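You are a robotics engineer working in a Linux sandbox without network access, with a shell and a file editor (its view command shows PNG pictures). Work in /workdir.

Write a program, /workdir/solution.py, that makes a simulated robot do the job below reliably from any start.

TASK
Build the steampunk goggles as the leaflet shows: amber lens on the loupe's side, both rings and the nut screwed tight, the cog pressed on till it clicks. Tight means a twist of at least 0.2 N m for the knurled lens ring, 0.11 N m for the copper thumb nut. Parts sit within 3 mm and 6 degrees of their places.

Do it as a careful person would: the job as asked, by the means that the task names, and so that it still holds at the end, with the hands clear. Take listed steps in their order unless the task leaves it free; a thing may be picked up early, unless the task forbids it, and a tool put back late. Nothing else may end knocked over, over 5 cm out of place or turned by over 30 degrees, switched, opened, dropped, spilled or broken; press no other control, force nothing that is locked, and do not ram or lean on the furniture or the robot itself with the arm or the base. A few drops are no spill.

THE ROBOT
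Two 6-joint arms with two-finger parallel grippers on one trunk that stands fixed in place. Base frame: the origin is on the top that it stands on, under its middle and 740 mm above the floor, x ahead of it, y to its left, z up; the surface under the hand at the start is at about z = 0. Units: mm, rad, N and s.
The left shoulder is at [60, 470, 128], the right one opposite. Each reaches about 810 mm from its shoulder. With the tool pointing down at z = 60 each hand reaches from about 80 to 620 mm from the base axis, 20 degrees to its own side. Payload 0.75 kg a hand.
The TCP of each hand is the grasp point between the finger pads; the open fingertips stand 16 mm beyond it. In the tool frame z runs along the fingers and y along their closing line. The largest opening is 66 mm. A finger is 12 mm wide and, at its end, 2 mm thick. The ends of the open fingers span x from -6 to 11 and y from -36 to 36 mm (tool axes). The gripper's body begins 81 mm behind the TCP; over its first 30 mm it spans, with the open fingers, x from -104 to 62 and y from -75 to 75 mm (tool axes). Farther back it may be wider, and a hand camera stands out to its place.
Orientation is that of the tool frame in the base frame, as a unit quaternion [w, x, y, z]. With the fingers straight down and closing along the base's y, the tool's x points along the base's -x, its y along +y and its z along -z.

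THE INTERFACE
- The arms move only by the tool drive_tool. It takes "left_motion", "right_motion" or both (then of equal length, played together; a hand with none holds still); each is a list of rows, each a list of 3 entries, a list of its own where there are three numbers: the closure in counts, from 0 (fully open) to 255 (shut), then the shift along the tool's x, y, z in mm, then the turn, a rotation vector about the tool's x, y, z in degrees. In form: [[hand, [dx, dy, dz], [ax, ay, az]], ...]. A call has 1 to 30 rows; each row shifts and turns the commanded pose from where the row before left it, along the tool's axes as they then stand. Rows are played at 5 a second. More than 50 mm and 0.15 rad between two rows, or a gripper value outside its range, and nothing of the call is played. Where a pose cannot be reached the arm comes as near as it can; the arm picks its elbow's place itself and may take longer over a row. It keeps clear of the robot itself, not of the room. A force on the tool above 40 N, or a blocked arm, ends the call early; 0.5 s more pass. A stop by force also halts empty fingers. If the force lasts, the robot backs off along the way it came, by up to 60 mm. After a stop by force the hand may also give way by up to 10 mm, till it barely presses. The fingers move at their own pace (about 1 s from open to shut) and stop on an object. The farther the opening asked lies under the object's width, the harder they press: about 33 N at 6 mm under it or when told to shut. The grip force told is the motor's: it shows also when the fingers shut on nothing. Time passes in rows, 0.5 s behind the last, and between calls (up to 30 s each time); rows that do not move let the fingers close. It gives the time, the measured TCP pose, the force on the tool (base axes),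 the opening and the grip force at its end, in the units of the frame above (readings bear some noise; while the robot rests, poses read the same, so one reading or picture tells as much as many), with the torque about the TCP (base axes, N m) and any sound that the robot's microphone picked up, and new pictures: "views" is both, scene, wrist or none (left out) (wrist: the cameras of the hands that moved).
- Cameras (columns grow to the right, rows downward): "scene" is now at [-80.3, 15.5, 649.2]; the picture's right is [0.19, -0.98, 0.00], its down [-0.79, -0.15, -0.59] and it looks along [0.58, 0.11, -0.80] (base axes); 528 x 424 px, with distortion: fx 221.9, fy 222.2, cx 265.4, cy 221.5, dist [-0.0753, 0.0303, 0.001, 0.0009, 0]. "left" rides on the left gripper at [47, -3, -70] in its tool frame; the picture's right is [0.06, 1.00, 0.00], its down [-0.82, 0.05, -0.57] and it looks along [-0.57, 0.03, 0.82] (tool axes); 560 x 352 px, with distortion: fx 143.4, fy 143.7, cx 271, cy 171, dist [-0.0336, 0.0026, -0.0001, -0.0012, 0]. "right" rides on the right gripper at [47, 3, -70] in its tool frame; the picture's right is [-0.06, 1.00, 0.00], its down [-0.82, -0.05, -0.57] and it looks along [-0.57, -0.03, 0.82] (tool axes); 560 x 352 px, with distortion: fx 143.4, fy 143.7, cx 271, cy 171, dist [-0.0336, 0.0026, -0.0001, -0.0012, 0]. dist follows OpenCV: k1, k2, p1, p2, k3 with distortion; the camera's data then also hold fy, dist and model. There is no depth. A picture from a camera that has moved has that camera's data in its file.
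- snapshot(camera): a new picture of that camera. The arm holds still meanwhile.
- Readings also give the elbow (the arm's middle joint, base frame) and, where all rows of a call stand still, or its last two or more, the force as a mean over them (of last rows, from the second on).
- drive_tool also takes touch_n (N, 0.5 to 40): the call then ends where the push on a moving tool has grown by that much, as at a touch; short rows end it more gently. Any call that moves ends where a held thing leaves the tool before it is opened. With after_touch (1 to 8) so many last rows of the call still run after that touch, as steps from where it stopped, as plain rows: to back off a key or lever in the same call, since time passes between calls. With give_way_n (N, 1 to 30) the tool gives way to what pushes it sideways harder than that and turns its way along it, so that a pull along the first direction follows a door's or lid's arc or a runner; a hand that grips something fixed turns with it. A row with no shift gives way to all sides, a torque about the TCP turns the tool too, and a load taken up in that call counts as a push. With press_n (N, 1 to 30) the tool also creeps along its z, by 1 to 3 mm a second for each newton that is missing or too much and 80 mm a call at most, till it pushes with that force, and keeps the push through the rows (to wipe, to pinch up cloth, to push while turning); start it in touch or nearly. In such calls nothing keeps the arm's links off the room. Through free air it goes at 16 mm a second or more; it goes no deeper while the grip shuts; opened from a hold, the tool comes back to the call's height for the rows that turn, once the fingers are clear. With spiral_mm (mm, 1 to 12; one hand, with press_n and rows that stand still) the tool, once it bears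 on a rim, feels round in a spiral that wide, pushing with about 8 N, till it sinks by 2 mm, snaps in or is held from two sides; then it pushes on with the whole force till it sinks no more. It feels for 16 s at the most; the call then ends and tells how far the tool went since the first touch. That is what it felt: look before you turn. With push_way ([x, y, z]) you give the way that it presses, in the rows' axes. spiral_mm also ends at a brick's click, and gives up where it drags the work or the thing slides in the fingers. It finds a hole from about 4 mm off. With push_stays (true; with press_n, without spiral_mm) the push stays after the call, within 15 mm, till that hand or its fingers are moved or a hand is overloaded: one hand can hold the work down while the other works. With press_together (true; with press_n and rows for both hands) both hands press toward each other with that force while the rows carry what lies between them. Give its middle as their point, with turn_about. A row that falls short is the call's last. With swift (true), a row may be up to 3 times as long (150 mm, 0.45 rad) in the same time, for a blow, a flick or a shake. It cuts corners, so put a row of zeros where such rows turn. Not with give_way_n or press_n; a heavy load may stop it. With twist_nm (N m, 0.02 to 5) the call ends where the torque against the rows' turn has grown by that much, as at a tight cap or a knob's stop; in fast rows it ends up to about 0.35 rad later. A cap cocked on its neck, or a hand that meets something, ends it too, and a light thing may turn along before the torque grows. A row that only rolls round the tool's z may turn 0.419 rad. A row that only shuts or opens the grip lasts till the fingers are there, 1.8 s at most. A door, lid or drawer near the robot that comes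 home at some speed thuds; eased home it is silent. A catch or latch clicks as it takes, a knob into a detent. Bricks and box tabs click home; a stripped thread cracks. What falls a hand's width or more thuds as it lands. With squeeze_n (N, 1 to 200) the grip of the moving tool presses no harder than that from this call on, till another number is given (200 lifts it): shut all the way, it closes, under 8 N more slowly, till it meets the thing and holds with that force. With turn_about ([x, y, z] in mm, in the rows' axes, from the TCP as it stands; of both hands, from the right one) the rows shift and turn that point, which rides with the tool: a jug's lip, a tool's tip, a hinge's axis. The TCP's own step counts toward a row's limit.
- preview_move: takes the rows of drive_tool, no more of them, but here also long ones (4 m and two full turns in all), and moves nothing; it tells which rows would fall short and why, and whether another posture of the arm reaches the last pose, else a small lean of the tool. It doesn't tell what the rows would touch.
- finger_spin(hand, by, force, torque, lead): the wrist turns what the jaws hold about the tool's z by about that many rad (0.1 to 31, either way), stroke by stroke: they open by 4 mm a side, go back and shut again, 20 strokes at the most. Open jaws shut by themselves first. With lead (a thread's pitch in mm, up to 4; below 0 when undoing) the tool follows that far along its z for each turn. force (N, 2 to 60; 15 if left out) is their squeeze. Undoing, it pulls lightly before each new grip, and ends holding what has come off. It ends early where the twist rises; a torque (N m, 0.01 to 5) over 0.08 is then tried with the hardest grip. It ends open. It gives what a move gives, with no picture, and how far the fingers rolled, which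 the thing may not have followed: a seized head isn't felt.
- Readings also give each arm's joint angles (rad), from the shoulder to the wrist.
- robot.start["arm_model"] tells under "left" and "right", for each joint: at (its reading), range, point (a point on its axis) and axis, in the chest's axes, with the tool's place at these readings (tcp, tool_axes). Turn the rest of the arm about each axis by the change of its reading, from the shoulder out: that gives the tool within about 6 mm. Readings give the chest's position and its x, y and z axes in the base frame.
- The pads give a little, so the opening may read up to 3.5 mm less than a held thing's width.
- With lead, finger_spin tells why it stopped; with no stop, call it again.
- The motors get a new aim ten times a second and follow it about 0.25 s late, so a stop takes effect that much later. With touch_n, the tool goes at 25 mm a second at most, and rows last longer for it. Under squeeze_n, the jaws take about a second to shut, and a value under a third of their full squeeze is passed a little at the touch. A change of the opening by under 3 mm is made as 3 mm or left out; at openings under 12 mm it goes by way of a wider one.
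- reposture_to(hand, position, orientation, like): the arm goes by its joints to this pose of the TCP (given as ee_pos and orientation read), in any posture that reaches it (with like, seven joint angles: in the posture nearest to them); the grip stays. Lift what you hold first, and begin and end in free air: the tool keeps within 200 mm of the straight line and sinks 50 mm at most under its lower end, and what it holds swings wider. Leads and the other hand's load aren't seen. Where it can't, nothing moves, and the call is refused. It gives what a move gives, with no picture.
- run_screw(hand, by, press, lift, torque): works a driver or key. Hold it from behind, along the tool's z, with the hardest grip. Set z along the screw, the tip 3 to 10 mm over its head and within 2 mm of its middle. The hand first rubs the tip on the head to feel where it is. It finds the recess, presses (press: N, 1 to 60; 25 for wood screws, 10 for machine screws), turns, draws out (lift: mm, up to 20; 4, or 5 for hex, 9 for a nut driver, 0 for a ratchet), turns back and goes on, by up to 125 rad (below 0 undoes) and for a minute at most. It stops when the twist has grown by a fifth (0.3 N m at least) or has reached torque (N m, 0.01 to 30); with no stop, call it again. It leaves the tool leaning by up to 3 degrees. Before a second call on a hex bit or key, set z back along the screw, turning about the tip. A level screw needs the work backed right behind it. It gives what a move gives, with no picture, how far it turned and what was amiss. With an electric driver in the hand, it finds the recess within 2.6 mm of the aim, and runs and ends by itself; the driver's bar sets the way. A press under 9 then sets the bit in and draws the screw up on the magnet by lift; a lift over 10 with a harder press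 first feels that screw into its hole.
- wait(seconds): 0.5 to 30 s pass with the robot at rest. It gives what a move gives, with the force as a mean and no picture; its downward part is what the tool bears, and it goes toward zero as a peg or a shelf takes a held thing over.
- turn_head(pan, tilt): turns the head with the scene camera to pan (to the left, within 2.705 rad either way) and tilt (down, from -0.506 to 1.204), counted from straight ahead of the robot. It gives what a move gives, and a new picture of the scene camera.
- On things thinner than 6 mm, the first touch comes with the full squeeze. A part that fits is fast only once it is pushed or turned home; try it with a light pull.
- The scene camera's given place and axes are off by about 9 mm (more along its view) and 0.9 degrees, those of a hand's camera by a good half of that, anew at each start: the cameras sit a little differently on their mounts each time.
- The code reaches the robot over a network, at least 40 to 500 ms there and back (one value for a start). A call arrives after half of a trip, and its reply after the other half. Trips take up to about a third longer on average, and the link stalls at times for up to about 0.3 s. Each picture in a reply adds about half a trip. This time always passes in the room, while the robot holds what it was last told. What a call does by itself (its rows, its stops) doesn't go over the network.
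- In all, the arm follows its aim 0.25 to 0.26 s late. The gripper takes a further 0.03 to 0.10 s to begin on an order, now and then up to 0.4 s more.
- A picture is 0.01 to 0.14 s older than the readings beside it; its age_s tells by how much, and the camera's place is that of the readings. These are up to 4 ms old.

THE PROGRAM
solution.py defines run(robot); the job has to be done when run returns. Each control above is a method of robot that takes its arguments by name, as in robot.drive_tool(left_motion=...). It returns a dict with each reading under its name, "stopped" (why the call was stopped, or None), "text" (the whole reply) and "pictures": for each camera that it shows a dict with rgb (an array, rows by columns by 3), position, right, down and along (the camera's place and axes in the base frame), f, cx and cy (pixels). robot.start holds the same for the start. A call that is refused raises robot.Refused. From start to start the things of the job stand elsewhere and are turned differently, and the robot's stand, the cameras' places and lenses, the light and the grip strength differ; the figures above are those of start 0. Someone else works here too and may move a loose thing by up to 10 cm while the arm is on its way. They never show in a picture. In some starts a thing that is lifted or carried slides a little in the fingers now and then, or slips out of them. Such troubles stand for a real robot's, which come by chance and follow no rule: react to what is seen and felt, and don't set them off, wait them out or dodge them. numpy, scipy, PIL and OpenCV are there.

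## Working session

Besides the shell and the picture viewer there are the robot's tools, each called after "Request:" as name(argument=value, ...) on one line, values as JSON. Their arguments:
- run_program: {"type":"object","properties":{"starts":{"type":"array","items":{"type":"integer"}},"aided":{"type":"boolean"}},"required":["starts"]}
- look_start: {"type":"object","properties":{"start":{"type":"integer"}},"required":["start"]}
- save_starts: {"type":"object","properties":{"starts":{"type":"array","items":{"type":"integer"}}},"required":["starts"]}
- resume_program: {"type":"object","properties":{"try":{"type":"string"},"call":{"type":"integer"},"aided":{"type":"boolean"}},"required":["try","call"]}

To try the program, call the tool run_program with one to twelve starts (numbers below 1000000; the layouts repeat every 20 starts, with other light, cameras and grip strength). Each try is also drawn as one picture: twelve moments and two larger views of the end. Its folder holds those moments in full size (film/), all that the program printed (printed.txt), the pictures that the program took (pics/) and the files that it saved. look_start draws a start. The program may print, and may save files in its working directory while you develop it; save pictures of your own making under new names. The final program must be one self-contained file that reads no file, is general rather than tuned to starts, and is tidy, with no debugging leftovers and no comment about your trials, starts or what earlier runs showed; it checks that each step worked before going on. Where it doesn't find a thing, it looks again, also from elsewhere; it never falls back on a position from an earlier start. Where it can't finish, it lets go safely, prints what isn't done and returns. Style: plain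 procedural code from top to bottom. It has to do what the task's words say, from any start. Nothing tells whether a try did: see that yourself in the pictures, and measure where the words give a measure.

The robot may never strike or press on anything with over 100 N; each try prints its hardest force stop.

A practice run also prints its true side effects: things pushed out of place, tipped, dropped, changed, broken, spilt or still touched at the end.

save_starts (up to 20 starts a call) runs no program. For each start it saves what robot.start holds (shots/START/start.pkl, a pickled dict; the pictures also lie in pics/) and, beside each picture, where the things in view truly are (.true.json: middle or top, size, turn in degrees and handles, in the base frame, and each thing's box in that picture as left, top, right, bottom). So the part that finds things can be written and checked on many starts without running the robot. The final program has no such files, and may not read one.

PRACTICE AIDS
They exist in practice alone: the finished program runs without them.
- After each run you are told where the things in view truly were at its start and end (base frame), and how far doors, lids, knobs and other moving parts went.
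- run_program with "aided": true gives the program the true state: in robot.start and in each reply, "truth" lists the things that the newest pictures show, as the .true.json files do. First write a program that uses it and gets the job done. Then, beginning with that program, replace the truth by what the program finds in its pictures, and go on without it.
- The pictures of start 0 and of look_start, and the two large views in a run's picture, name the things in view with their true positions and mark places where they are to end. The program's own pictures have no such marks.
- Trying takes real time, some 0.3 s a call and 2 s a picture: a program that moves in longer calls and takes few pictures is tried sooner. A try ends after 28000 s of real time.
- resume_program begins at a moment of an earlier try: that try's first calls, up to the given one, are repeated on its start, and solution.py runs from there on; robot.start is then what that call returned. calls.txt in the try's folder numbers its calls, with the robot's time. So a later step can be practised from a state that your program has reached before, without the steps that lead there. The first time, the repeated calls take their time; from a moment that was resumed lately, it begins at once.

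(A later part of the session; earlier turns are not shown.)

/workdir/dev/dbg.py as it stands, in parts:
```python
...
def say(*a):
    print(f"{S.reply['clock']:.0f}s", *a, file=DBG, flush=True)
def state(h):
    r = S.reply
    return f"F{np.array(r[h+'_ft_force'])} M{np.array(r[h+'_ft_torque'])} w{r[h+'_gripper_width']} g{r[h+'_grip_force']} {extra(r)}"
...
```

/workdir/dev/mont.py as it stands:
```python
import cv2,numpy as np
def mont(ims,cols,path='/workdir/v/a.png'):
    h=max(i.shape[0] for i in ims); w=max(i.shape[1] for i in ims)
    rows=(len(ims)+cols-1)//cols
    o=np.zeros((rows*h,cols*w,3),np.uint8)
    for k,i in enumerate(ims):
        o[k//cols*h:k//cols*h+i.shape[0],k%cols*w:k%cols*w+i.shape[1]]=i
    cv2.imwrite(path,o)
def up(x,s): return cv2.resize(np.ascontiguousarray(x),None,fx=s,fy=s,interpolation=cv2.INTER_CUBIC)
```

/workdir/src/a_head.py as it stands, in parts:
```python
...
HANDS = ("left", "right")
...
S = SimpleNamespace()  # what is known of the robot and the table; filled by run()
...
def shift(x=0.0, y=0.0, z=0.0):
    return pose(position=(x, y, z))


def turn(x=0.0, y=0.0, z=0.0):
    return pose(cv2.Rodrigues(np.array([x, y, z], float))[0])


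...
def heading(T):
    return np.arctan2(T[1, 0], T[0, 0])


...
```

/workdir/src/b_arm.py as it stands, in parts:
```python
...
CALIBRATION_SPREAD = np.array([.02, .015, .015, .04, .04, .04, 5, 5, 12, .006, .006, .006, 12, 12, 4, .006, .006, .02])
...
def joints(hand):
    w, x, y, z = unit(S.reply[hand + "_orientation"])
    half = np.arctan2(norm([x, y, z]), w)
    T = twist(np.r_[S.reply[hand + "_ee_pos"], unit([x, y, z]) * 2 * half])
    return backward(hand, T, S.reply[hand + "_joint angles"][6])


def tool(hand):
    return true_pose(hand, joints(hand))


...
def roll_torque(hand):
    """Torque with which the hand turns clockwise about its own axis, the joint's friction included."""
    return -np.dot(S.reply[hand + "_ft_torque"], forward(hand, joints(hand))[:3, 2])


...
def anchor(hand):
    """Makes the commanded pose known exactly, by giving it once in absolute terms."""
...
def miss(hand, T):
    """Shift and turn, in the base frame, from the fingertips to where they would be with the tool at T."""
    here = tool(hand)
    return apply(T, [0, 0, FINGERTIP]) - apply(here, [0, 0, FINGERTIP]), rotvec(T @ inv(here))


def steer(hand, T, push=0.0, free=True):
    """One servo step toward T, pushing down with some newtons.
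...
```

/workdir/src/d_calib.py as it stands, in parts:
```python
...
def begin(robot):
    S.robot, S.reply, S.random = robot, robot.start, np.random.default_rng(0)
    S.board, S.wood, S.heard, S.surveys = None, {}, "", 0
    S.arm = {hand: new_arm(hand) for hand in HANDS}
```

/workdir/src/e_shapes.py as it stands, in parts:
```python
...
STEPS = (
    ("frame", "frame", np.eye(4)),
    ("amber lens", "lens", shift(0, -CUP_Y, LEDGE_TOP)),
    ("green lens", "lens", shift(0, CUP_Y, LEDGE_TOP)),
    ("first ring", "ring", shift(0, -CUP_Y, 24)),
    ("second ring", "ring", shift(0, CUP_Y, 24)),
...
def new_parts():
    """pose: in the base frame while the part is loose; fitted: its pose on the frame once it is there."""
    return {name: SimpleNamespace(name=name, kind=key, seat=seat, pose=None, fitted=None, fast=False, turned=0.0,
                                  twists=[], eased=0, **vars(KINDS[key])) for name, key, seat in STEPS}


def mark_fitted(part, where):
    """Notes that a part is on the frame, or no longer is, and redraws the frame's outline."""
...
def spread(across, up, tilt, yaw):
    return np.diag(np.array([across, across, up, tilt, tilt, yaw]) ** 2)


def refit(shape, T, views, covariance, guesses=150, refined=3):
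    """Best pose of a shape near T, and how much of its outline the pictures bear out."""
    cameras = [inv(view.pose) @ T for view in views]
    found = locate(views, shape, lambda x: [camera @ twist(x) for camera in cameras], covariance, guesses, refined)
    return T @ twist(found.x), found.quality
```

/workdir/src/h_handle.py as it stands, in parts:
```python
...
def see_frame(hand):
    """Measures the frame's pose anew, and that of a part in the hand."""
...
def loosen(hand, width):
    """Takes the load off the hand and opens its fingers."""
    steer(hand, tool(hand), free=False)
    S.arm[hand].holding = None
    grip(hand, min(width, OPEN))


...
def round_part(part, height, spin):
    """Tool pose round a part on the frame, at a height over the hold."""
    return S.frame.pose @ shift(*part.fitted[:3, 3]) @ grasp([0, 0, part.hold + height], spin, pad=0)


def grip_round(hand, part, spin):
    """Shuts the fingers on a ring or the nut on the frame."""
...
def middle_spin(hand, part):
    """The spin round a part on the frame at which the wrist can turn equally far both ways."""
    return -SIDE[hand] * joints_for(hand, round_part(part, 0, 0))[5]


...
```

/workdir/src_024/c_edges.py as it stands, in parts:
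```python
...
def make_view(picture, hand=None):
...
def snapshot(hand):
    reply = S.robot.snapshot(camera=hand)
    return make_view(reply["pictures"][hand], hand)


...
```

```bash
cd /workdir && cat src/e_shapes.py src/g_find.py; cat dev/build.sh; ls dev; ls; ls runs 2>/dev/null | tail
```

```text
# ---------------------------------------------------------------- the kit
# A part's frame has its origin in the middle of its underside. The loupe's is at its eye, with x toward the glass.
# The goggle frame's y runs along the straps, and the post stands at +x, -y.

CUP_Y, POST, PEG = 40.0, np.array([22.0, -82.0]), np.array([15.0, 0.0])
LEDGE_TOP, NECK_TOP, BRACKET_TOP, POST_TOP, BOSS_TOP, PEG_TOP = 26.5, 31.3, 14.0, 55.0, 31.0, 38.5
LOUPE_LENGTH = norm(POST - [0, -CUP_Y])
LOUPE_YAW = np.arctan2(-CUP_Y - POST[1], -POST[0])
LOUPE_LEAD = 0.025  # tightening the nut drags the loupe clockwise, so it is set a little the other way


def turned_part(radius, low, high, bore=0.0, x=0.0):
    """Edges and tube of a cylinder, with or without a bore."""
    edges = [circle(radius, low, x), circle(radius, high, x)] + [circle(bore, z, x) for z in (low, high) if bore]
    return edges, [(x, 0, radius, bore, low, high)]


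def joined(*pieces, strong=10.0):
    return make_shape(sum((edges for edges, _ in pieces), []), sum((tubes for _, tubes in pieces), []), strong)


def moved(shape, T):
    """Edges and tubes of a shape that stands upright at T."""
    edges = np.column_stack([apply(T, shape.edges[:, :3]), shape.edges[:, 3:6] @ T[:3, :3].T, shape.edges[:, 6:]])
    return [edges], [(*apply(T, [x, y, 0])[:2], outer, inner, low + T[2, 3], high + T[2, 3])
                     for x, y, outer, inner, low, high in shape.tubes]


def bare_frame():
    edges, tubes = [circle(5.5, BOSS_TOP, *PEG), circle(2.5, POST_TOP, *POST)], []
    for side in (1, -1):
        edges += [circle(r, z, 0, side * CUP_Y) for r, z in ((22, NECK_TOP), (19, LEDGE_TOP), (27, 25))]
        edges += [rectangle(13.3, 9.3, 6, 2.0, (-0.7, -0.5, 0)) + np.r_[0, side * 111.8, np.zeros(7)]]
        edges += [straight((x, side * 68, 2.5), (x, side * 101, 2.5), 3) for x in (10, -10)]
        tubes += [(0, side * CUP_Y, 24.5, 22, LEDGE_TOP, NECK_TOP), (0, side * CUP_Y, 27, 19, 0, 25)]
    bracket = shift(*POST, BRACKET_TOP) @ turn(z=LOUPE_YAW)
    edges += [straight(*apply(bracket, [[-4, y, 0], [20, y, 0]])) for y in (7, -7)]
    return edges, tubes + [(*POST, 2.1, 0, BRACKET_TOP, 47), (*POST, 2.5, 0, 47, POST_TOP), (*PEG, 5.5, 0, 26.1, BOSS_TOP)]


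def kind(shape, radius, height, hold, rest=0.0, entry=0.0, pitch=0.0, middle=0.0):
    """radius, hold: where the fingers take it; over its seat, it meets the frame at entry and is let go at rest."""
    return SimpleNamespace(shape=shape, radius=radius, height=height, hold=hold, rest=rest, entry=entry, pitch=pitch,
                           middle=middle)


STEM = [straight((7, -2.2, 5.5), (32, -2.2, 5.5)), straight((32, 2.2, 5.5), (7, 2.2, 5.5))], []
COG = [circle(10.8, 2), circle(7, 3), circle(7, 9.5)], [(0, 0, 7, -1, 2.7, 7.7)]
KINDS = {
    "frame": kind(joined(bare_frame(), strong=15.0), 27, POST_TOP, 15.0),
    "lens": kind(joined(turned_part(21, 0, 8.5)), 21, 8.5, 6.5, 2.5, 5.0),
    "ring": kind(joined(turned_part(28.2, 0, 14.4), ([circle(18, 14.4)], [])), 29, 14, 8.0, 3.0, 8.0, 2.0),
    "spacer": kind(joined(turned_part(6.9, 0, 26.3, 3.2)), 7, 26, 19.0, 0.0, 41.0),
    "loupe": kind(joined(turned_part(6.5, 0, 8, 2.75), turned_part(15, 0, 8, 12.5, LOUPE_LENGTH), STEM), 6.5, 8, 5.5, 0.0, 15.0, middle=28.0),
    "nut": kind(joined(turned_part(10.5, 4.3, 14.3, 2.9), turned_part(6, 0, 4.3, 2.9)), 11, 14, 8.5, 4.0, 7.0, 0.8),
    "cog": kind(joined(COG), 7, 14, 8.5, 3.0, 7.5),
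}
# In the leaflet's order: name, kind, and the part's place on the frame.
STEPS = (
    ("frame", "frame", np.eye(4)),
    ("amber lens", "lens", shift(0, -CUP_Y, LEDGE_TOP)),
    ("green lens", "lens", shift(0, CUP_Y, LEDGE_TOP)),
    ("first ring", "ring", shift(0, -CUP_Y, 24)),
    ("second ring", "ring", shift(0, CUP_Y, 24)),
    ("spacer", "spacer", shift(*POST, BRACKET_TOP)),
    ("loupe", "loupe", shift(*POST, BRACKET_TOP + 26) @ turn(z=LOUPE_YAW + LOUPE_LEAD)),
    ("nut", "nut", shift(*POST, BRACKET_TOP + 34)),
    ("cog", "cog", shift(*PEG, BOSS_TOP)),
)


def new_parts():
    """pose: in the base frame while the part is loose; fitted: its pose on the frame once it is there."""
    return {name: SimpleNamespace(name=name, kind=key, seat=seat, pose=None, fitted=None, fast=False, turned=0.0,
                                  twists=[], eased=0, **vars(KINDS[key])) for name, key, seat in STEPS}


def mark_fitted(part, where):
    """Notes that a part is on the frame, or no longer is, and redraws the frame's outline."""
    part.fitted = where
    if where is None:
        part.fast, part.turned, part.twists = False, 0.0, []
    S.frame.shape = joined(bare_frame(), *(moved(p.shape, p.fitted) for p in S.parts.values() if p.fitted is not None),
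                           strong=15.0)


def spread(across, up, tilt, yaw):
    return np.diag(np.array([across, across, up, tilt, tilt, yaw]) ** 2)


def refit(shape, T, views, covariance, guesses=150, refined=3):
    """Best pose of a shape near T, and how much of its outline the pictures bear out."""
    cameras = [inv(view.pose) @ T for view in views]
    found = locate(views, shape, lambda x: [camera @ twist(x) for camera in cameras], covariance, guesses, refined)
    return T @ twist(found.x), found.quality


# ---------------------------------------------------------------- finding things

CELL = 2.0
GRID = np.stack(np.meshgrid(np.arange(0, 600, CELL), np.arange(-520, 520, CELL), indexing="ij"), axis=-1)
# Tints (see tint) with their spreads.
AMBER, GREEN = ((0.42, -1.03, -0.51), (0.15, 0.25, 0.35)), ((-0.86, -0.33, -0.32), (0.3, 0.2, 0.35))
BRASS, BROWN = ((0.15, -0.6, -0.45), (0.15, 0.25, 0.55)), ((0.3, -0.15, -1.3), (0.2, 0.35, 0.45))
BLACK, COPPER = ((0.08, 0.09, -1.6), (0.2, 0.2, 0.45)), ((0.54, -0.34, -0.96), (0.13, 0.15, 0.3))
SILVER, GLASS = ((-0.07, 0.2, -0.15), (0.1, 0.1, 0.25)), ((-0.09, 0.08, -0.6), (0.1, 0.1, 0.25))
# The parts from above, in the order of the search: tints, discs (x, y, outer and inner radius), headings to try.
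LOOKS = (
    ("frame", (BROWN, BRASS), [(0, 40, 27, 19), (0, -40, 27, 19)] + [(0, y, 10, 0) for y in (-110, -92, -74, 0, 74, 92, 110)], 72),
    ("amber lens", (AMBER,), [(0, 0, 20, 0)], 1),
    ("green lens", (GREEN,), [(0, 0, 20, 0)], 1),
    ("first ring", (BRASS,), [(0, 0, 28, 18)], 1),
    ("second ring", (BRASS,), [(0, 0, 28, 18)], 1),
    ("nut", (COPPER,), [(0, 0, 10, 0)], 1),
    ("loupe", (SILVER, GLASS), [(19, 0, 15, 0), (-28, 0, 6, 0), (-15, 0, 3, 0), (-8, 0, 3, 0), (0, 0, 3, 0)], 36),
    ("spacer", (BLACK,), [(0, 0, 7, 0)], 1),
    ("cog", (SILVER,), [(0, 0, 10, 0)], 1),
)


def ground(points):
    """Height of the table, board or mat under points."""
    local = abs((points[..., :2] - S.board[:2, 3]) @ S.board[:2, :2])
    return np.where((local < MAT_HALF).all(-1), MAT_TOP, np.where((local < BOARD_HALF).all(-1), BOARD_TOP, 0.0))


def colours(view, points):
    """Colours that a picture shows at points of the base frame, and how sharply it shows them (0: not at all)."""
    local = apply(inv(view.pose), points)
    pixels, far = project(view, local), norm(local, axis=-1)
    seen = (sample(view.clear, pixels, cv2.INTER_NEAREST) > 0) & (norm(local[..., :2], axis=-1) < 2.4 * local[..., 2])
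    return sample(view.rgb, pixels), seen * (view.pose[2, 3] - points[..., 2]) / far * np.minimum(view.fx / far, 0.7) ** 2


def wood(view):
    """Colour of the board in a picture, by which its other colours are judged."""
    points = apply(S.board, [(x, y, BOARD_TOP) for x in range(-90, 91, 10) for y in range(-300, 301, 10)
                             if abs(x) > 60 or abs(y) > 135])
    rgb, weight = colours(view, points[None])
    if (weight > 0).sum() > 40:
        S.wood[view.hand] = np.percentile(rgb[weight > 0], 60, axis=0)
    return S.wood[view.hand]


def tint(rgb, board):
    """Redness, blueness and brightness against the board's, as logarithms."""
    r, g, b = np.moveaxis(np.log((rgb + 8) / (board + 8)), -1, 0)
    return np.stack([r - g, b - g, g], axis=-1)


def top_view(views):
    """The tint a little over the ground on which most pictures agree."""
    points = np.dstack([GRID, ground(GRID) + 6])
    tints, weights = zip(*((tint(rgb, wood(view)).astype(np.float16), weight.astype(np.float32))
                           for view in views for rgb, weight in [colours(view, points)]))
    tints, weights = np.array(tints), np.array(weights)
    top = np.zeros(tints.shape[1:], np.float32)
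    for channel in range(3):
        order = np.argsort(tints[..., channel], axis=0)
        total = np.cumsum(np.take_along_axis(weights, order, 0), axis=0)
        middle = np.take_along_axis(order, (total < total[-1] / 2).sum(0)[None], 0)
        top[..., channel] = np.take_along_axis(tints[..., channel], middle, 0)[0]
    return top


def likeness(top, *tints):
    """How much each cell looks like one of the tints, each given as mean and spread."""
    return np.max([np.exp(-0.5 * (((top - mean) / doubt) ** 2).sum(-1)) for mean, doubt in tints], axis=0)


def find_leaflet(top):
    """Notes where the leaflet stands, from its white foot. Gives the cells that it hides."""
    white = (top[..., 1] > 0.12) & (top[..., 2] > -0.45) & (apply(inv(S.board), np.dstack([GRID, top[..., 0]]))[..., 0] > 115)
    _, labels, sizes, _ = cv2.connectedComponentsWithStats(cv2.morphologyEx(white.astype(np.uint8), cv2.MORPH_OPEN, np.ones((3, 3))))
    if len(sizes) < 2:
        raise Trouble("the leaflet is not found")
    cells = np.argwhere(labels == 1 + sizes[1:, 4].argmax())
    points = GRID[tuple(cells.T)]

    def foot(yaw):
        local = points @ turn(z=yaw)[:2, :2]
        return local[local[:, 0] < np.percentile(local[:, 0], 0.5) + 8]
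    yaw = max(np.arange(-0.4, 0.4, 0.01), key=lambda a: len(foot(a)))
    S.leaflet = turn(z=yaw) @ shift(foot(yaw)[:, 0].min() + LEAFLET_DEPTH, np.percentile(foot(yaw)[:, 1], [1, 99]).mean())
    return cv2.fillConvexPoly(np.zeros(white.shape, np.uint8), cv2.convexHull(cells[:, ::-1].astype(np.int32)), 1) > 0


def stamp(discs, yaw):
    """Filter that answers to discs (x, y, outer radius, inner radius) which stand out from what is round them."""
    half = int((max(np.hypot(x, y) + outer for x, y, outer, _ in discs) + 12) / CELL)
    cells = CELL * np.moveaxis(np.mgrid[-half:half + 1, -half:half + 1], 0, -1) @ turn(z=yaw)[:2, :2]
    away = [norm(cells - [x, y], axis=-1) for x, y, _, _ in discs]
    inside = np.any([(d <= outer) & (d >= inner) for d, (_, _, outer, inner) in zip(away, discs)], axis=0)
    beyond = np.min([d - outer for d, (_, _, outer, _) in zip(away, discs)], axis=0)
    around = (beyond > 5) & (beyond < 12)
    return (inside / inside.sum() - around / around.sum()).astype(np.float32)


def coloured(like, discs, T):
    """How much more the discs at T have of a likeness than what is round them."""
    return float(sample(cv2.filter2D(like.astype(np.float32), -1, stamp(discs, heading(T))),
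                        (T[None, None, 1::-1, 3] - GRID[0, 0, ::-1]) / CELL)[0, 0])


def candidates(like, free, discs, yaws, count):
    """The places where a map of likeness fits the discs best."""
    like = np.where(free, like, np.median(like)).astype(np.float32)
    answers = np.array([cv2.filter2D(like, -1, stamp(discs, yaw)) for yaw in np.arange(yaws) * 2 * np.pi / yaws])
    best, found = answers.max(axis=0) * free, []
    for _ in range(count):
        cell = np.unravel_index(best.argmax(), best.shape)
        found.append(shift(*GRID[cell]) @ turn(z=answers[:, cell[0], cell[1]].argmax() * 2 * np.pi / yaws))
        best[norm(GRID - GRID[cell], axis=-1) < 25] = -1
    return found


def rested(part, T):
    """The pose T, raised or lowered till the part touches the ground."""
    points = apply(T, np.vstack([part.shape.edges[:, :3], [0, 0, 0], [0, 0, part.height]]))
    return shift(z=(ground(points) - points[:, 2]).max()) @ T


def postures(part, T):
    """The ways in which a part may lie with its middle near T: upright, over the board's edge, toppled or overturned."""
    turns = [np.eye(4)]
    if part.kind in ("spacer", "nut", "cog"):
        turns += [turn(z=yaw) @ turn(y=np.pi / 2) for yaw in np.arange(6 if part.kind == "spacer" else 12) * np.pi / 6]
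    if part.kind == "nut":
        turns += [turn(z=yaw) @ turn(y=0.76) for yaw in np.arange(12) * np.pi / 6]
    if part.kind in ("ring", "nut", "cog"):
        turns.append(turn(y=np.pi))
    local = apply(inv(S.board), T[:3, 3])
    for axis in (0, 1):
        if part.kind != "frame" and abs(abs(local[axis]) - BOARD_HALF[axis]) < max(part.radius, part.middle) + 8:
            across = T[:3, :3].T @ np.cross(UP, S.board[:3, axis] * np.sign(local[axis]))
            turns += [turn(*across * angle) for angle in (0.14, 0.26, 0.4, 0.58)]
    return [rested(part, T @ turned @ shift(-part.middle, 0, -part.height / 2)) for turned in turns]


def examine(part, T, views):
    """The pose of a part near T that the closest pictures bear out best, and how well."""
    sharpness = np.array([colours(view, T[None, None, :3, 3] + [0, 0, 15])[1][0, 0] for view in views])
    views = [views[k] for k in np.argsort(-sharpness)[:6] if sharpness[k] > 0]
    if len(views) < 2:
        return T, 0.0
    jitter = np.array([T @ twist(x) @ inv(T) for x in S.random.normal(size=(120, 6)) * [4, 4, 0, 0, 0, 0.07]])
    trials, found = [], []
    for posture in postures(part, T):
        poses = jitter @ posture
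        score = sum(evidence(view, inv(view.pose) @ poses, outline(part.shape, apply(inv(posture), view.pose[:3, 3])),
                             False, part.shape.strong) for view in views)
        trials.append((score.max(), poses[score.argmax()]))
    for _, start in sorted(trials, key=lambda trial: -trial[0])[:4]:
        T, quality = refit(part.shape, start, views, spread(1.5, 1, 0.01 if part.kind == "frame" else 0.05, 0.05), 60, 2)
        afloat = abs(rested(part, T)[2, 3] - T[2, 3])
        found.append((quality - 0.03 * np.clip(afloat - 2, 0, 4) - 0.03 * tilt(T), T))
    quality, T = max(found, key=lambda trial: trial[0])
    if part.kind == "nut" and lean(T) > 1:
        T = max((T, T @ shift(z=18.6) @ turn(y=np.pi)), key=lambda way: redness(views, apply(way, circle(3, 2)[:, :3])))
    return T, quality


def redness(views, points):
    return sum((tint(rgb, 0)[..., 0] * weight).sum() for rgb, weight in (colours(view, points[None]) for view in views))


def levelled(part, T):
    """T, made upright if it nearly is so on level ground; a toppled part is given a level y axis."""
    if tilt(T) > TOPPLED and part.kind != "loupe":
        return shift(*T[:3, 3]) @ turn(z=np.arctan2(T[1, 2], T[0, 2])) @ turn(y=tilt(T))
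    flat = rested(part, shift(*apply(T, [part.middle, 0, part.height / 2])) @ turn(z=heading(T)) @ shift(-part.middle))
    rim = apply(flat, part.shape.edges[:, :3])
    doubt = 0.25 if np.ptp(ground(rim)) == 0 else 0.07
    return flat if tilt(T) < doubt and abs(flat[2, 3] - T[2, 3]) < 2.5 else T


def find_parts(views):
    """Looks in the pictures for the leaflet, the frame and all parts that are not on it or in a hand."""
    top = top_view(views)
    free = ~find_leaflet(top) & (norm(GRID, axis=-1) > 80) & (norm(abs(GRID) - [60, 470], axis=-1) > 95)
    steep = np.sqrt(sum((slope ** 2).sum(-1) for slope in slopes(top, 0.8)))
    busy, mat = steep / (steep + 0.08), ground(GRID) == MAT_TOP
    bare = mat * likeness(top, (np.median(top[mat], axis=0), (0.08, 0.08, 0.17)))
    for name, tints, discs, yaws in LOOKS:
        part = S.parts[name]
        if part.fitted is not None or any(arm.holding is part for arm in S.arm.values()):
            continue
        part.pose, best = None, 0.42
        like = likeness(top, *tints) * (1 - bare)
        places = candidates(like, free, discs, yaws, 3) + candidates(like + 2 * busy * (1 - bare), free, discs, yaws, 2)
        for k, place in enumerate(places):
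            if all(norm(place - other) > 4 for other in places[:k]):
                for T in [place, place @ turn(z=np.pi)][:1 + (part is S.frame)]:
                    T, quality = examine(part, T, [view for view in views if view.hand])
                    merit = quality + 0.4 * coloured(like, discs, T @ shift(part.middle, 0, part.height / 2))
                    say('   ', name, T[:3, 3], round(quality, 2), round(merit - quality, 2))  # DEBUG
                    if merit > best:
                        part.pose, best = levelled(part, T), merit
        if part.pose is not None:
            for x, y, radius, _ in columns(part, part.pose):
                free &= norm(GRID - [x, y], axis=-1) > radius + 4
#!/bin/bash
# usage: build.sh dev | final | experiment.py
cd /workdir
if [ "$1" = final ]; then
  cat src/[a-z]_*.py | grep -v '# DEBUG$' | sed -e 's/left = \(lower(.*\)  # DEBUGVAR/\1/' -e 's/\(\w*\), out = \(.*\), \[\]  # DEBUGVAR/\1 = \2/' > solution.py
elif [ "$1" = dev ]; then (cat src/[a-z]_*.py; echo "experiment = run"; cat dev/dbg.py) > solution.py
else (cat src/[a-z]_*.py; echo "job = run"; cat dev/dbg.py $1) > solution.py; fi
python3 -m py_compile solution.py
base0.py
build.sh
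c1.py
c2.py
c3.py
c4.py
c5.py
c6.py
dbg.py
dig.sh
e1.py
e2.py
e3.py
e4.py
e5.py
e6.py
e7.py
e8.py
e9.py
ed.py
f1.py
k1.py
k2.py
k3.py
k4.py
k5.py
kin.py
lib3.py
load.py
map.py
mont.py
p0.py
p1.py
p10.py
p11.py
p12.py
p13.py
p14.py
p15.py
p16.py
p2.py
p3.py
p4.py
p5.py
p6.py
p7.py
p8.py
p9.py
q1.py
q10.py
q11.py
q2.py
q3.py
q4.py
q5.py
q6.py
q7.py
q8.py
q9.py
r1.py
r2.py
r3.py
r3b.py
r4.py
r5.py
r6.py
show.py
t1.py
t2.py
v1.py
v2.py
v3.py
vis0.py
x5.py
x6.py
__pycache__
cache
dev
pics
runs
shots
solution.py
src
src_024
start0
v
026_start224
026_start226
026_start228
026_start229
026_start230
026_start231
026_start232
026_start234
026_start235
026_start236
```

```bash
cd /workdir && cat dev/dbg.py; cat dev/dig.sh; cat dev/ed.py; ls runs/026_start229 runs/026_start231; grep -n TROUBLE runs/026_start2{29,24,32}/debug.txt | cut -c1-200 | head -50; du -sh runs; df -h /workdir | tail -1
```

```text
# ---- development helpers
import pickle, time
np.set_printoptions(precision=2, suppress=True, linewidth=170)
DEG = np.array([1, 1, 1, 57.3, 57.3, 57.3])
LOG = []
DBG = open('debug.txt', 'w')
_make_view = make_view
def make_view(picture, hand=None):
    v = _make_view(picture, hand)
    v.picture = picture; v.index = len(LOG)
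    LOG.append(dict(picture=picture, hand=hand, reply={k: x for k, x in S.reply.items() if k != 'pictures'}, tag=getattr(S, 'tag', ''),
                    calibration=S.arm[hand].calibration.copy() if hand else None))
    return v
def dump(**more):
    state = {k: v for k, v in vars(S).items() if k not in ('robot', 'views', 'scene', 'reply', 'random')}
    pickle.dump(dict(log=LOG, state=state, truth=S.robot.start.get('truth'), **more), open('log.pkl', 'wb'))
def extra(r):
    return [l for l in r['text'].split('\n') if not l.startswith(('left_', 'right_', 'chest', 'head', 'clock', 'left joints', 'right joints', 'truth', 'stops so far'))]
TRUTH_NAME = {'frame':'goggle frame','amber lens':'amber goggle lens','green lens':'green goggle lens','first ring':'knurled lens ring','second ring':'knurled lens ring',
  'spacer':'black loupe spacer','loupe':'swing loupe','nut':'copper thumb nut','cog':'silver brow cog'}
def from_truth():
    tr = S.robot.start['truth']
    b = [t for t in tr if 'board' in t['name']][0]
    W = S.board @ inv(shift(*b['centre'][:2]) @ turn(z=np.radians(b['yaw'] + 90)))
    S.W = W; S.parts = new_parts(); S.frame = S.parts['frame']
    for n, p in S.parts.items():
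        t = [t for t in tr if t['name'] == TRUTH_NAME[n]][-1 if n == 'second ring' else 0]
        p.pose = W @ shift(*t['centre'][:2], t['foot_top_z'][0]) @ turn(z=np.radians(t['yaw']))
        if n == 'loupe': p.pose = p.pose @ shift(-28)
        if n == 'frame': p.pose = p.pose @ turn(z=np.pi/2)
    t = [t for t in tr if 'leaflet' in t['name']][0]
    S.leaflet = W @ shift(*t['centre'][:2]) @ turn(z=np.radians(t['yaw'] + 90))
def say(*a):
    print(f"{S.reply['clock']:.0f}s", *a, file=DBG, flush=True)
def state(h):
    r = S.reply
    return f"F{np.array(r[h+'_ft_force'])} M{np.array(r[h+'_ft_torque'])} w{r[h+'_gripper_width']} g{r[h+'_grip_force']} {extra(r)}"
def save_state():
    pickle.dump({k: v for k, v in vars(S).items() if k not in ('robot', 'views', 'scene', 'reply')}, open(f'state_{getattr(S, "tag", "")}.pkl', 'wb'))
def run(robot):
    try:
        experiment(robot)
    except Exception:
        import traceback; print(traceback.format_exc()[-1500:])
    finally:
        dump()
#!/bin/bash
# dig.sh RUN from_s to_s [width]
awk -v a=$2 -v b=$3 '{t=$1+0; if (t>=a && t<=b) print}' runs/$1/debug.txt | grep -v "^[0-9]*s     " | sed -e 's/  */ /g; s/\[ /[/g; s/ \]/]/g' | cut -c1-${4:-230}
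def sub(path, old, new):
    path='/workdir/src/'+path
    s=open(path).read()
    assert s.count(old)==1, (path, s.count(old), old[:70])
    open(path,'w').write(s.replace(old,new))
def between(path, start, end, new):
    path='/workdir/src/'+path
    s=open(path).read(); a=s.index(start); b=s.index(end,a) if end else len(s)
    open(path,'w').write(s[:a]+new+s[b:])
runs/026_start229:
calls.txt
debug.txt
film
film.png
log.pkl
pics
printed.txt
solution.py

runs/026_start231:
calls.txt
debug.txt
film
film.png
pics
printed.txt
solution.py
runs/026_start229/debug.txt:251:1493s TROUBLE the right hand was held up on the nut: stopped in row 4 (right hand): the held thing left the tool; the commanded pose is now the measured one
runs/026_start229/debug.txt:270:1684s TROUBLE the right hand was held up on the nut: stopped in row 4 (right hand): the held thing left the tool; the commanded pose is now the measured one
runs/026_start229/debug.txt:289:1844s TROUBLE something is in the way of holding the frame down
runs/026_start229/debug.txt:308:1978s TROUBLE something is in the way of holding the frame down
runs/026_start229/debug.txt:327:2122s TROUBLE something is in the way of holding the frame down
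runs/026_start229/debug.txt:344:2264s TROUBLE something is in the way of holding the frame down
runs/026_start229/debug.txt:363:2406s TROUBLE something is in the way of holding the frame down
runs/026_start229/debug.txt:380:2534s TROUBLE something is in the way of holding the frame down
runs/026_start229/debug.txt:397:2675s TROUBLE something is in the way of holding the frame down
runs/026_start229/debug.txt:414:2818s TROUBLE something is in the way of holding the frame down
runs/026_start229/debug.txt:433:2960s TROUBLE something is in the way of holding the frame down
runs/026_start229/debug.txt:448:3089s TROUBLE something is in the way of holding the frame down
runs/026_start229/debug.txt:465:3230s TROUBLE something is in the way of holding the frame down
runs/026_start224/debug.txt:212:1142s TROUBLE the right hand was held up on the nut: stopped in row 6 (right hand): the held thing left the tool; the commanded pose is now the measured one
runs/026_start224/debug.txt:230:1330s TROUBLE the right hand was held up on the nut: stopped in row 6 (right hand): the held thing left the tool; the commanded pose is now the measured one
runs/026_start224/debug.txt:250:1571s TROUBLE the right hand was held up on the nut: stopped in row 3 (right hand): the held thing left the tool; the commanded pose is now the measured one
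runs/026_start224/debug.txt:271:1807s TROUBLE the right hand was held up on the nut: stopped in row 5 (right hand): the held thing left the tool; the commanded pose is now the measured one
runs/026_start224/debug.txt:286:1982s TROUBLE something is in the way of holding the frame down
runs/026_start224/debug.txt:305:2234s TROUBLE the right hand was held up on the nut: stopped in row 6 (right hand): the held thing left the tool; the commanded pose is now the measured one
runs/026_start224/debug.txt:334:2421s TROUBLE something is in the way of holding the frame down
runs/026_start224/debug.txt:353:2541s TROUBLE something is in the way of holding the frame down
runs/026_start224/debug.txt:371:2660s TROUBLE something is in the way of holding the frame down
runs/026_start224/debug.txt:388:2782s TROUBLE something is in the way of holding the frame down
runs/026_start224/debug.txt:406:2907s TROUBLE something is in the way of holding the frame down
runs/026_start224/debug.txt:424:3028s TROUBLE something is in the way of holding the frame down
runs/026_start224/debug.txt:441:3150s TROUBLE something is in the way of holding the frame down
runs/026_start232/debug.txt:407:1716s TROUBLE the left hand was held up: stopped in row 1 (left hand): the held thing left the tool; the commanded pose is now the measured one
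runs/026_start232/debug.txt:667:2892s TROUBLE the spacer is not where it was
runs/026_start232/debug.txt:698:2987s TROUBLE the spacer is not found
4.0G	runs
/dev/vda        252G  5.6G   76G   7% /
```

```bash
cd /workdir && dev/dig.sh 026_start229 1280 1850 330
```

```text
1289s frame 0.6 [-0.38 -0.11 2.44 -0.61 -0.27 -0.41] 0.43
1289s frame 2 [-0.4 -0.11 2.43 -0.6 -0.24 -0.43] 0.43
1289s frame 5 [-0.31 2.68 -0.57 0.15 0.14 2.72] 0.32
1294s regrip [0.91 0.18 0.47] F[2.2 5.4 -0.1] M[-0.15 -0.13 -0.01] w20.6 g23.5 []
1324s stroke 33.5:0.13 34.0:0.12 34.5:0.14 35.0:0.11 35.5:0.12 36.0:0.09 36.5:0.09 37.0:0.13 37.5:0.15 38.0:0.20 38.1:0.20 38.2:0.28 38.3:0.28 38.4:0.28 38.5:0.24 [-0.77 0.82 5.45]
1338s frame 0.6 [-0.05 -0.1 0.26 -0.12 0.48 -0.13] 0.44
1338s frame 2 [-0.03 -0.1 0.26 -0.12 0.47 -0.18] 0.44
1338s frame 5 [-0.02 -0.11 0.28 -0.11 0.46 -0.21] 0.43
1338s seated nut [0.46 0.12 0.15 -0.5 0.84 -0.] 0.64
1349s frame 0.6 [0.04 0.11 0.99 -0.09 0.71 -0.01] 0.42
1349s frame 2 [0.06 0.08 1.01 -0.1 0.68 0.01] 0.42
1349s frame 5 [0.05 0.11 0.99 -0.08 0.7 -0.] 0.42
1349s loupe -4.8 [-0.25 -0.1 -0.24 0.12 -0.05 -6.05] 0.46
1385s hold 5.9 F[-2.5 -0.9 10.8] M[-0.2 0.19 0.23] w0.0 g14.7 []
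1385s EASE nut 1.5
1392s frame 0.6 [-2.29 0.88 1.71 -0.82 -0.2 -0.99] 0.59
1401s regrip [0.5 0.73 0.97] F[-0.5 -0.1 2.7] M[0.08 -0.05 0.03] w20.8 g23.9 []
1403s back 0.25 -0.09
1405s back 0.5 -0.09
1407s back 0.75 0.04
1409s back 1.0 0.04
1411s back 1.25 0.02
1413s back 1.5 0.14
1424s frame 0.6 [0.3 -0.19 1.62 -0.64 -0.04 -0.36] 0.53
1424s loupe -4.6 [-0.13 0.14 0.11 0.09 -0.17 -6.22] 0.51
1441s swing 0.0 -0.5 F[3.6 7.8 -0.6] M[-0.08 0. 0.11] w28.4 g24.1 []
1456s frame 0.6 [0.12 0.32 1.84 -0.52 0.07 -0.04] 0.57
1467s regrip [-0.32 -0.11 -0.72] F[1.9 2.9 -0.4] M[-0.03 -0.04 0.08] w20.4 g24.4 []
1493s TROUBLE the right hand was held up on the nut: stopped in row 4 (right hand): the held thing left the tool; the commanded pose is now the measured one
1553s calibration left 9 10 [5.32 19.7 3.12]
1593s calibration right 10 10 [7.48 14.98 1.79]
1598s FOUND {'fra': (232, 63, 9, 0), 'cog': (117, -164, 9, 0)}
1654s hold 7.8 F[-1.1 0.6 11.] M[-0.02 0.19 0.08] w0.0 g17.0 []
1667s frame 0.6 [0.31 0.53 2.6 -0.47 0.11 1.29] 0.57
1676s regrip [-0.1 1. 2.46] F[0.8 2.2 2.4] M[0.04 0.18 0.04] w21.0 g23.7 []
1684s TROUBLE the right hand was held up on the nut: stopped in row 4 (right hand): the held thing left the tool; the commanded pose is now the measured one
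1746s calibration left 10 10 [5.61 19.6 2.41]
1788s calibration right 10 10 [7.52 14.77 0.7]
1794s FOUND {'fra': (229, 64, 9, 0), 'cog': (117, -164, 9, 0)}
1844s hold 55.7 F[0.1 0.1 2.8] M[0.03 0.02 0.05] w0.0 g17.9 []
1844s TROUBLE something is in the way of holding the frame down
```

```bash
cd /workdir && dev/dig.sh 026_start224 960 1340 330; head -c 1500 runs/026_start229/calls.txt; echo; awk 'NR>1' runs/026_start229/calls.txt | wc -l
```

```text
965s frame 0.6 [-0.15 0.08 1.86 -0.63 -0.37 -0.26] 0.38
965s frame 2 [-0.25 0.27 1.69 -0.55 -0.36 -0.35] 0.38
965s frame 5 [-0.23 0.24 1.71 -0.56 -0.36 -0.35] 0.38
970s regrip [-0.25 0.26 -0.08] F[1.1 0.9 -0.1] M[-0.08 -0.12 0.14] w21.0 g21.1 []
986s stroke 12.3:0.11 13.6:0.02 14.9:0.09 16.2:0.08 16.5:0.10 [0.38 1.51 3.27]
996s frame 0.6 [-0.35 -0.25 1.86 -0.63 -0.38 -0.35] 0.39
996s frame 2 [-0.36 -0.26 1.87 -0.62 -0.36 -0.37] 0.39
996s frame 5 [-0.38 -0.23 1.84 -0.61 -0.35 -0.38] 0.39
1001s regrip [-0.1 -0.02 0.55] F[-3.9 -7.8 -0.3] M[0.1 0.04 0.07] w20.7 g21.5 []
1017s stroke 17.8:0.14 19.1:0.07 20.4:0.10 21.7:0.12 22.0:0.12 [0.6 0.97 2.71]
1026s frame 0.6 [-0.34 0.27 1.76 -0.61 -0.37 -0.48] 0.39
1026s frame 2 [-0.37 0.29 1.74 -0.58 -0.33 -0.53] 0.38
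1026s frame 5 [-0.38 0.31 1.73 -0.59 -0.33 -0.53] 0.39
1030s regrip [-0.05 0.19 -0.65] F[2.9 5.7 -0.2] M[-0.04 -0.03 0.04] w21.0 g21.4 []
1045s stroke 23.3:0.08 24.6:0.09 25.9:0.12 27.2:0.15 27.5:0.08 [0.64 0.39 0.56]
1054s frame 0.6 [-0.68 -0.07 1.94 -0.58 -0.34 -0.37] 0.38
1054s frame 2 [-0.72 -0.04 1.91 -0.55 -0.29 -0.41] 0.38
1054s frame 5 [-0.72 -0.03 1.9 -0.55 -0.28 -0.42] 0.38
1057s regrip [-0.17 0.26 -0.8] F[1.1 2.6 0.] M[-0.11 0.15 -0.13] w20.7 g20.8 []
1077s stroke 28.8:0.10 30.1:0.17 30.2:0.12 30.7:0.16 31.2:0.10 31.7:0.12 32.2:0.17 32.7:0.12 33.0:0.11 [0.38 1.14 2.27]
1086s frame 0.6 [-0.18 0.06 1.53 -0.6 -0.32 -0.28] 0.38
1086s frame 2 [-0.22 0.1 1.49 -0.57 -0.3 -0.31] 0.38
1086s frame 5 [-0.2 0.07 1.52 -0.58 -0.3 -0.3] 0.38
1091s regrip [-0.11 0.12 -0.7] F[2.4 5.7 -0.1] M[-0.24 -0.02 0.12] w21.0 g21.5 []
1114s stroke 33.5:0.10 34.0:0.14 34.5:0.11 35.0:0.10 35.5:0.13 36.0:0.04 36.5:0.14 37.0:0.09 37.5:0.12 38.0:0.14 38.5:0.30 [0.88 -1.02 2.87]
1123s frame 0.6 [-0.82 -0.22 1.47 -0.58 -0.24 -0.5] 0.39
1123s frame 2 [-0.88 -0.2 1.44 -0.55 -0.18 -0.55] 0.39
1123s frame 5 [-0.9 -0.18 1.43 -0.55 -0.17 -0.57] 0.39
1128s regrip [-0.04 0.01 -0.14] F[-0.4 -0.4 2.3] M[-0.04 0.02 0.1] w20.7 g21.3 []
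1142s TROUBLE the right hand was held up on the nut: stopped in row 6 (right hand): the held thing left the tool; the commanded pose is now the measured one
1196s calibration left 10 10 [2.25 4.83 0.49]
1231s calibration right 10 10 [3.86 2.47 0.59]
1236s FOUND {'fra': (265, 2, 10, 0), 'cog': (230, -194, 10, 0)}
1298s hold 6.1 F[-3.2 5.2 9.7] M[-0.03 0.31 -0.02] w0.0 g15.9 []
1309s frame 0.6 [-0.26 -0.17 1.37 -0.5 -0.09 -0.45] 0.43
1309s frame 2 [-0.28 -0.16 1.37 -0.47 -0.07 -0.48] 0.42
1309s frame 5 [-0.28 -0.15 1.36 -0.47 -0.06 -0.49] 0.42
1324s regrip [-0.03 0.18 0.25] F[2. 3.9 0.] M[-0.13 -0.04 0.07] w21.0 g21.0 []
1330s TROUBLE the right hand was held up on the nut: stopped in row 6 (right hand): the held thing left the tool; the commanded pose is now the measured one
1 3.5 s drive_tool
2 4.6 s reposture_to
3 6.8 s drive_tool
4 7.9 s reposture_to
5 9.3 s turn_head
6 11.2 s drive_tool
7 14.3 s drive_tool
8 14.6 s snapshot
9 16.4 s drive_tool
10 16.8 s snapshot
11 19.0 s drive_tool
12 19.3 s snapshot
13 21.5 s drive_tool
14 21.9 s snapshot
15 23.6 s drive_tool
16 24.0 s snapshot
17 27.4 s drive_tool
18 27.7 s snapshot
19 29.7 s drive_tool
20 30.1 s snapshot
21 33.9 s drive_tool
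22 34.2 s snapshot
23 37.0 s drive_tool
24 37.3 s snapshot
25 40.7 s drive_tool
26 41.0 s snapshot
27 45.5 s drive_tool
28 46.8 s drive_tool
29 49.8 s drive_tool
30 50.2 s snapshot
31 52.0 s drive_tool
32 52.3 s snapshot
33 54.5 s drive_tool
34 54.8 s snapshot
35 57.0 s drive_tool
36 57.3 s snapshot
37 59.3 s drive_tool
38 59.6 s snapshot
39 63.0 s drive_tool
40 64.1 s snapshot
41 66.5 s drive_tool
42 67.1 s snapshot
43 71.4 s drive_tool
44 72.4 s snapshot
45 75.6 s drive_tool
46 76.2 s snapshot
47 80.1 s drive_tool
48 81.0 s snapshot
49 90.3 s drive_tool
50 121.6 s drive_tool
51 126.1 s drive_tool
52 126.6 s snapshot
53 128.4 s drive_tool
54 130.4 s drive_tool
55 130.9 s snapshot
56 133.2 s drive_tool
57 134.8 s drive_tool
58 136.3 s drive_tool
59 138.3 s drive_tool
60 140.5 s drive_tool
61 141.9 s drive_tool
62 142.5 s snapshot
63 144.1 s drive_tool
64 147.2 s drive_tool
65 148.6 s drive_tool
66 149.2 s snapshot
67 151.2 s drive_tool
68 152.7 s drive_tool
69 154.8 s drive_tool
70 156.5 s drive_tool
71 158.1 s drive_tool
72 159.7 s drive_tool
73 161.3 s drive_tool
74
1695
```

```bash
cd /workdir && cat dev/x5.py; echo -----; cat dev/x6.py; echo ----; cat dev/load.py; awk '$2+0>1110 && $2+0<1160' runs/026_start224/calls.txt
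```

```text
def experiment(robot):
    begin(robot); from_truth()
    h='left'; S.parts['amber lens'].seat=S.parts['green lens'].seat; S.parts['first ring'].seat=S.parts['second ring'].seat
    p=S.parts['amber lens']; held=pick(h,p,-.8); G=approach(h,p,held,0,5); say('left',lower(h,G,3),miss(h,G)[0]); leave(h,p)
    p=S.parts['first ring']; held=pick(h,p,-.8); G=approach(h,p,held,0.3,10); say('left',lower(h,G,3),miss(h,G)[0]); snapshot(h)
    hold('right'); snapshot('right')
    for a in (-2.4,-2,-1.6,-1.2,-.8,-.4,.4,.8,1.2):
        r=robot.preview_move(left_motion=[[255,[0,0,0],[0,0,-np.degrees(a-.3)]]]); print(a,extra(r))
    for k in range(12):
        if stroke(h,p,held,1.1,.12,2,50): break
        if abs(heading(S.frame))>.5: break
        regrip(h,p,held,heading(S.frame)+.3)
    snapshot('right')
    leave(h,p)
-----
def experiment(robot):
    begin(robot); S.parts = new_parts(); S.frame = S.parts["frame"]; S.sure, S.troubles = False, 0
    clear_hands(); search()
    drag(way_to_drag(S.parts['loupe']))
    clear_hands(); search()
    p = S.parts['loupe']
    w = plan(p, spots(p, [0])); say('way', w and w.cost)
    carry(w)
    clear_hands()
----
import sys,glob,pickle,time,json
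sys.path.insert(0,'/workdir/dev')
for _f in sorted(glob.glob('/workdir/src/[a-z]_*.py')): exec(compile(open(_f).read(),_f,'exec'))
from mont import *
np.set_printoptions(precision=2,suppress=True,linewidth=170)
S.random=np.random.default_rng(0)
DEG=np.array([1,1,1,57.3,57.3,57.3])
def overlay(view,items,s=3,box=None,gamma=1):
    im=up((255*(view.rgb[:,:,::-1]/255)**gamma).astype(np.uint8),s)
    for k,(shape,T) in enumerate(items):
        px,_,seen=in_picture(view,T,outline(shape,inv(T)[:3,3]))
        for u in px[seen]: cv2.circle(im,tuple(int(round(x*16)) for x in ((u+.5)*s-.5)),12,[(255,255,0),(0,255,0),(255,0,255)][k%3],-1,cv2.LINE_AA,4)
    if box is not None:
        x0,y0,x1,y1=[int(v*s) for v in box]; o=np.zeros((y1-y0,x1-x0,3),np.uint8)
        a=im[max(y0,0):max(y1,0),max(x0,0):max(x1,0)]; o[max(-y0,0):max(-y0,0)+a.shape[0],max(-x0,0):max(-x0,0)+a.shape[1]]=a; im=o
    return im
def load_run(path, calibrated='final'):
    d=pickle.load(open(path+'/log.pkl','rb'))
    for k,v in d['state'].items(): setattr(S,k,v)
    views=[]
    for e in d['log']:
        S.reply=e['reply']; v=make_view(e['picture'],e['hand']); v.tag=e['tag']; v.entry=e; views.append(v)
    return d,views
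def ray(view,px):
    K=np.array([[view.fx,0,view.cx],[0,view.fy,view.cy],[0,0,1]])
    u=cv2.undistortPointsIter(np.array(px,float).reshape(-1,1,2),K,np.array(view.distortion,float),None,None,(3,50,1e-9)).reshape(-1,2)
    return np.c_[u,np.ones(len(u))]@view.pose[:3,:3].T
def crop(view,T,P,r,items,size=480,gamma=1):
    c=apply(inv(view.pose)@T,P); px=project(view,c); rad=r*view.fx/max(c[2],1)
    s=size/2/rad
    M=np.array([[s,0,size/2-s*px[0]],[0,s,size/2-s*px[1]]])
    im=cv2.warpAffine((255*(view.rgb[:,:,::-1]/255)**gamma).astype(np.uint8),M,(size,size),flags=cv2.INTER_CUBIC)
    for k,(shape,Ts) in enumerate(items):
        Tc=inv(view.pose)@Ts
        p,_,seen=in_picture(view,Tc,outline(shape,inv(Tc)[:3,3]))
        for u in p[seen]: cv2.circle(im,tuple(int(round(x*16)) for x in (M@np.r_[u,1])),16,[(255,255,0),(0,255,0),(255,0,255)][k%3],-1,cv2.LINE_AA,4)
    return im
663 1111.5 s drive_tool
664 1114.0 s drive_tool
665 1115.4 s drive_tool
666 1117.0 s drive_tool
667 1118.3 s drive_tool
668 1122.9 s drive_tool
669 1123.2 s snapshot
670 1125.1 s drive_tool
671 1126.5 s drive_tool
672 1128.1 s drive_tool
673 1130.2 s drive_tool
674 1131.6 s drive_tool
675 1133.0 s drive_tool
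676 1135.1 s drive_tool
677 1136.5 s drive_tool
678 1137.9 s drive_tool
679 1139.3 s drive_tool
680 1141.8 s drive_tool
681 1143.2 s drive_tool
682 1144.5 s drive_tool
683 1145.7 s drive_tool
684 1148.7 s drive_tool
685 1150.1 s drive_tool
686 1151.5 s drive_tool
687 1153.0 s drive_tool
688 1154.3 s drive_tool
689 1155.5 s drive_tool
690 1156.5 s drive_tool
```

```bash
cd /workdir && dev/dig.sh 026_start224 1480 2000 250 | grep -v " frame [0-9]"; dev/dig.sh 026_start232 1640 1720 250
```

```text
1533s hold 7.8 F[-4.2 5.6 2.1] M[-0.06 0.14 0.08] w0.0 g16.8 []
1563s regrip [0.05 0.21 -0.79] F[2.4 5.1 -0.2] M[-0.15 -0.04 0.08] w21.0 g20.8 []
1571s TROUBLE the right hand was held up on the nut: stopped in row 3 (right hand): the held thing left the tool; the commanded pose is now the measured one
1624s calibration left 10 10 [2.28 4.47 0.67]
1658s calibration right 10 10 [3.76 2.69 1.49]
1663s FOUND {'fra': (278, 8, 10, 0), 'cog': (230, -194, 10, 0)}
1774s hold 6.5 F[-7.2 2.5 5.] M[-0.07 0.07 0.2] w0.0 g16.3 []
1796s regrip [0.01 -0.64 -0.95] F[2.6 3.8 0.] M[-0.19 0.09 0.07] w21.0 g20.9 []
1807s TROUBLE the right hand was held up on the nut: stopped in row 5 (right hand): the held thing left the tool; the commanded pose is now the measured one
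1861s calibration left 10 10 [0.05 1.81 1.01]
1897s calibration right 10 10 [2.69 -0.36 1.24]
1902s FOUND {'fra': (276, 13, 10, 0), 'cog': (230, -194, 10, 0)}
1982s hold 18.8 F[1.4 -0.8 2.9] M[0.11 0.06 0.] w0.0 g16.2 []
1982s TROUBLE something is in the way of holding the frame down
1645s set down 0.9 F[-0.4 0.6 5.7] M[0.03 0.3 0.16] w52.3 g33.0 []
1651s frame 0.6 [0.79 0.18 0.22 0.09 0.3 0.43] 0.33
1651s frame 2 [0.86 -0.28 -0.1 -0.03 0.22 0.48] 0.34
1651s frame 5 [0.86 -0.29 -0.11 -0.03 0.22 0.49] 0.34
1651s PLAN frame left 4.8 [228. 28. 9.] 0.0
1658s frame seen [-0.07 0.27 -0.22 0.18 0.78 -0.19] 0.38
1667s gripped [0.43 0.41 0.49] F[-1.2 2.8 1.] M[-0.2 -0.09 0.04] w52.3 g32.4 []
1668s held frame [-0.32 0.01 0.35 0.46 -0.57 -0.33] 0.40/2 0.31/2 0.27/5 0.26/1
1672s held frame [-0.34 0.02 0.3 0.55 -0.45 -0.32] 0.38/2 0.35/10 0.26/5 0.24/4
1681s set down 0.1 F[-1.6 4. 3.7] M[0.01 0.04 0.19] w52.3 g33.0 []
1687s frame 0.6 [0.4 1.03 0.04 0. 0.28 0.18] 0.35
1687s frame 2 [0.4 1.22 0.17 0.07 0.26 0.19] 0.35
1687s frame 5 [0.41 1.17 0.13 0.05 0.25 0.19] 0.35
1687s PLAN frame left 4.8 [228. 28. 9.] 0.0
1695s frame seen [-0.5 0.74 0.32 0.65 1.44 -0.25] 0.41
1710s gripped [-0.38 0.42 -0.1] F[-2.1 1.2 2.5] M[0.08 0.03 0.02] w52.3 g33.3 []
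1712s held frame [-0.24 0.02 -0.16 0.3 -0.87 0.28] 0.37/1 0.31/9 0.26/3 0.20/5
1716s TROUBLE the left hand was held up: stopped in row 1 (left hand): the held thing left the tool; the commanded pose is now the measured one
```

```bash
cd /workdir && cat > dev/mkstate.py <<'EOF'
# mkstate.py RUN clock fitted_count frame_x frame_y -> dev/state.py (prelude for resumed experiments)
from load import *
import base64
run_,clock,count,fx,fy=sys.argv[1],float(sys.argv[2]),int(sys.argv[3]),float(sys.argv[4]),float(sys.argv[5])
d=pickle.load(open(f'/workdir/runs/{run_}/log.pkl','rb'))
for k,v in d['state'].items(): setattr(S,k,v)
yaw=heading(S.frame.pose)
log=[e for e in d['log'] if e['reply']['clock']<=clock+0.3 and e['hand']]
cal={h:[e for e in log if e['hand']==h][-1]['calibration'] for h in HANDS}
for h in HANDS: S.arm[h].calibration=cal[h]
cog=S.parts['cog'].pose
S.parts=new_parts(); S.frame=S.parts['frame']
for name,_,seat in STEPS[1:count+1]: mark_fitted(S.parts[name],seat)
e=log[-1]; S.reply=e['reply']; v=make_view(e['picture'],e['hand'])
T=shift(fx,fy,10)@turn(z=yaw)
for s in (4,1): 
    T,q=refit(S.frame.shape,T,[v],spread(s,0.8,0.005,0.02*s),600,5); print(T[:3,3],np.degrees(heading(T)),q)
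st=dict(board=S.board,leaflet=S.leaflet,cal=cal,frame=T,cog=cog,count=count,wood=S.wood)
open('/workdir/dev/state.py','w').write(f'''
import base64
ST=pickle.loads(base64.b64decode({base64.b64encode(pickle.dumps(st))!r}))
def restore(robot):
    begin(robot); S.board,S.leaflet,S.wood=ST['board'],ST['leaflet'],ST['wood']
    S.parts=new_parts(); S.frame=S.parts['frame']; S.sure,S.troubles=True,0
    for h in HANDS:
        S.arm[h].calibration=ST['cal'][h]; S.arm[h].doubt=np.diag(CALIBRATION_SPREAD**2)*0.01; S.arm[h].sightings=[]
    for name,_,seat in STEPS[1:ST['count']+1]:
        mark_fitted(S.parts[name],seat); S.parts[name].fast=name!='nut' and name!='loupe'
    S.frame.pose=S.site=ST['frame']; S.parts['cog'].pose=ST['cog']
''')
EOF
cd dev && python3 mkstate.py 026_start224 1123.2 7 265 2
cd /workdir && cat > dev/x7.py <<'EOF'
def experiment(robot):
    restore(robot)
    hand='right'; part=S.parts['nut']; S.arm['left'].pressing=True
    S.arm[hand].closure=int(round(255*(1-38/66))); S.arm['left'].closure=255
    anchor(hand)
    see_frame(hand)
    spin=middle_spin(hand,part)+2.6
    grip_round(hand,part,spin)
    for k in range(40):
        spin-=0.1
        T = round_part(part, 0, spin)
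        q0=joints(hand)
        early = steer(hand, shift(z=tool(hand)[2, 3] - T[2, 3]) @ T, 3, free=False)
        say(k, round(roll_torque(hand),2), 'lag',round(joints(hand)[5]-S.arm[hand].aim[5],3), miss(hand,T)[0], state(hand), early)
        if k%8==0 or early: snapshot(hand)
    snapshot(hand)
    loosen(hand,38)
    see_frame(hand)
EOF
cat dev/state.py dev/x7.py > /tmp/x.py; dev/build.sh /tmp/x.py; tail -3 runs/026_start224/printed.txt
```

```text
[262.94  -0.91  11.43] -6.741893108448103 0.39352837384332057
[263.04  -1.08  11.62] -6.626934388678387 0.40361396846266556
Trouble: something is in the way of holding the frame down.
Trouble: something is in the way of holding the frame down.
Not done: screw the nut, centre the loupe, fit the cog
```

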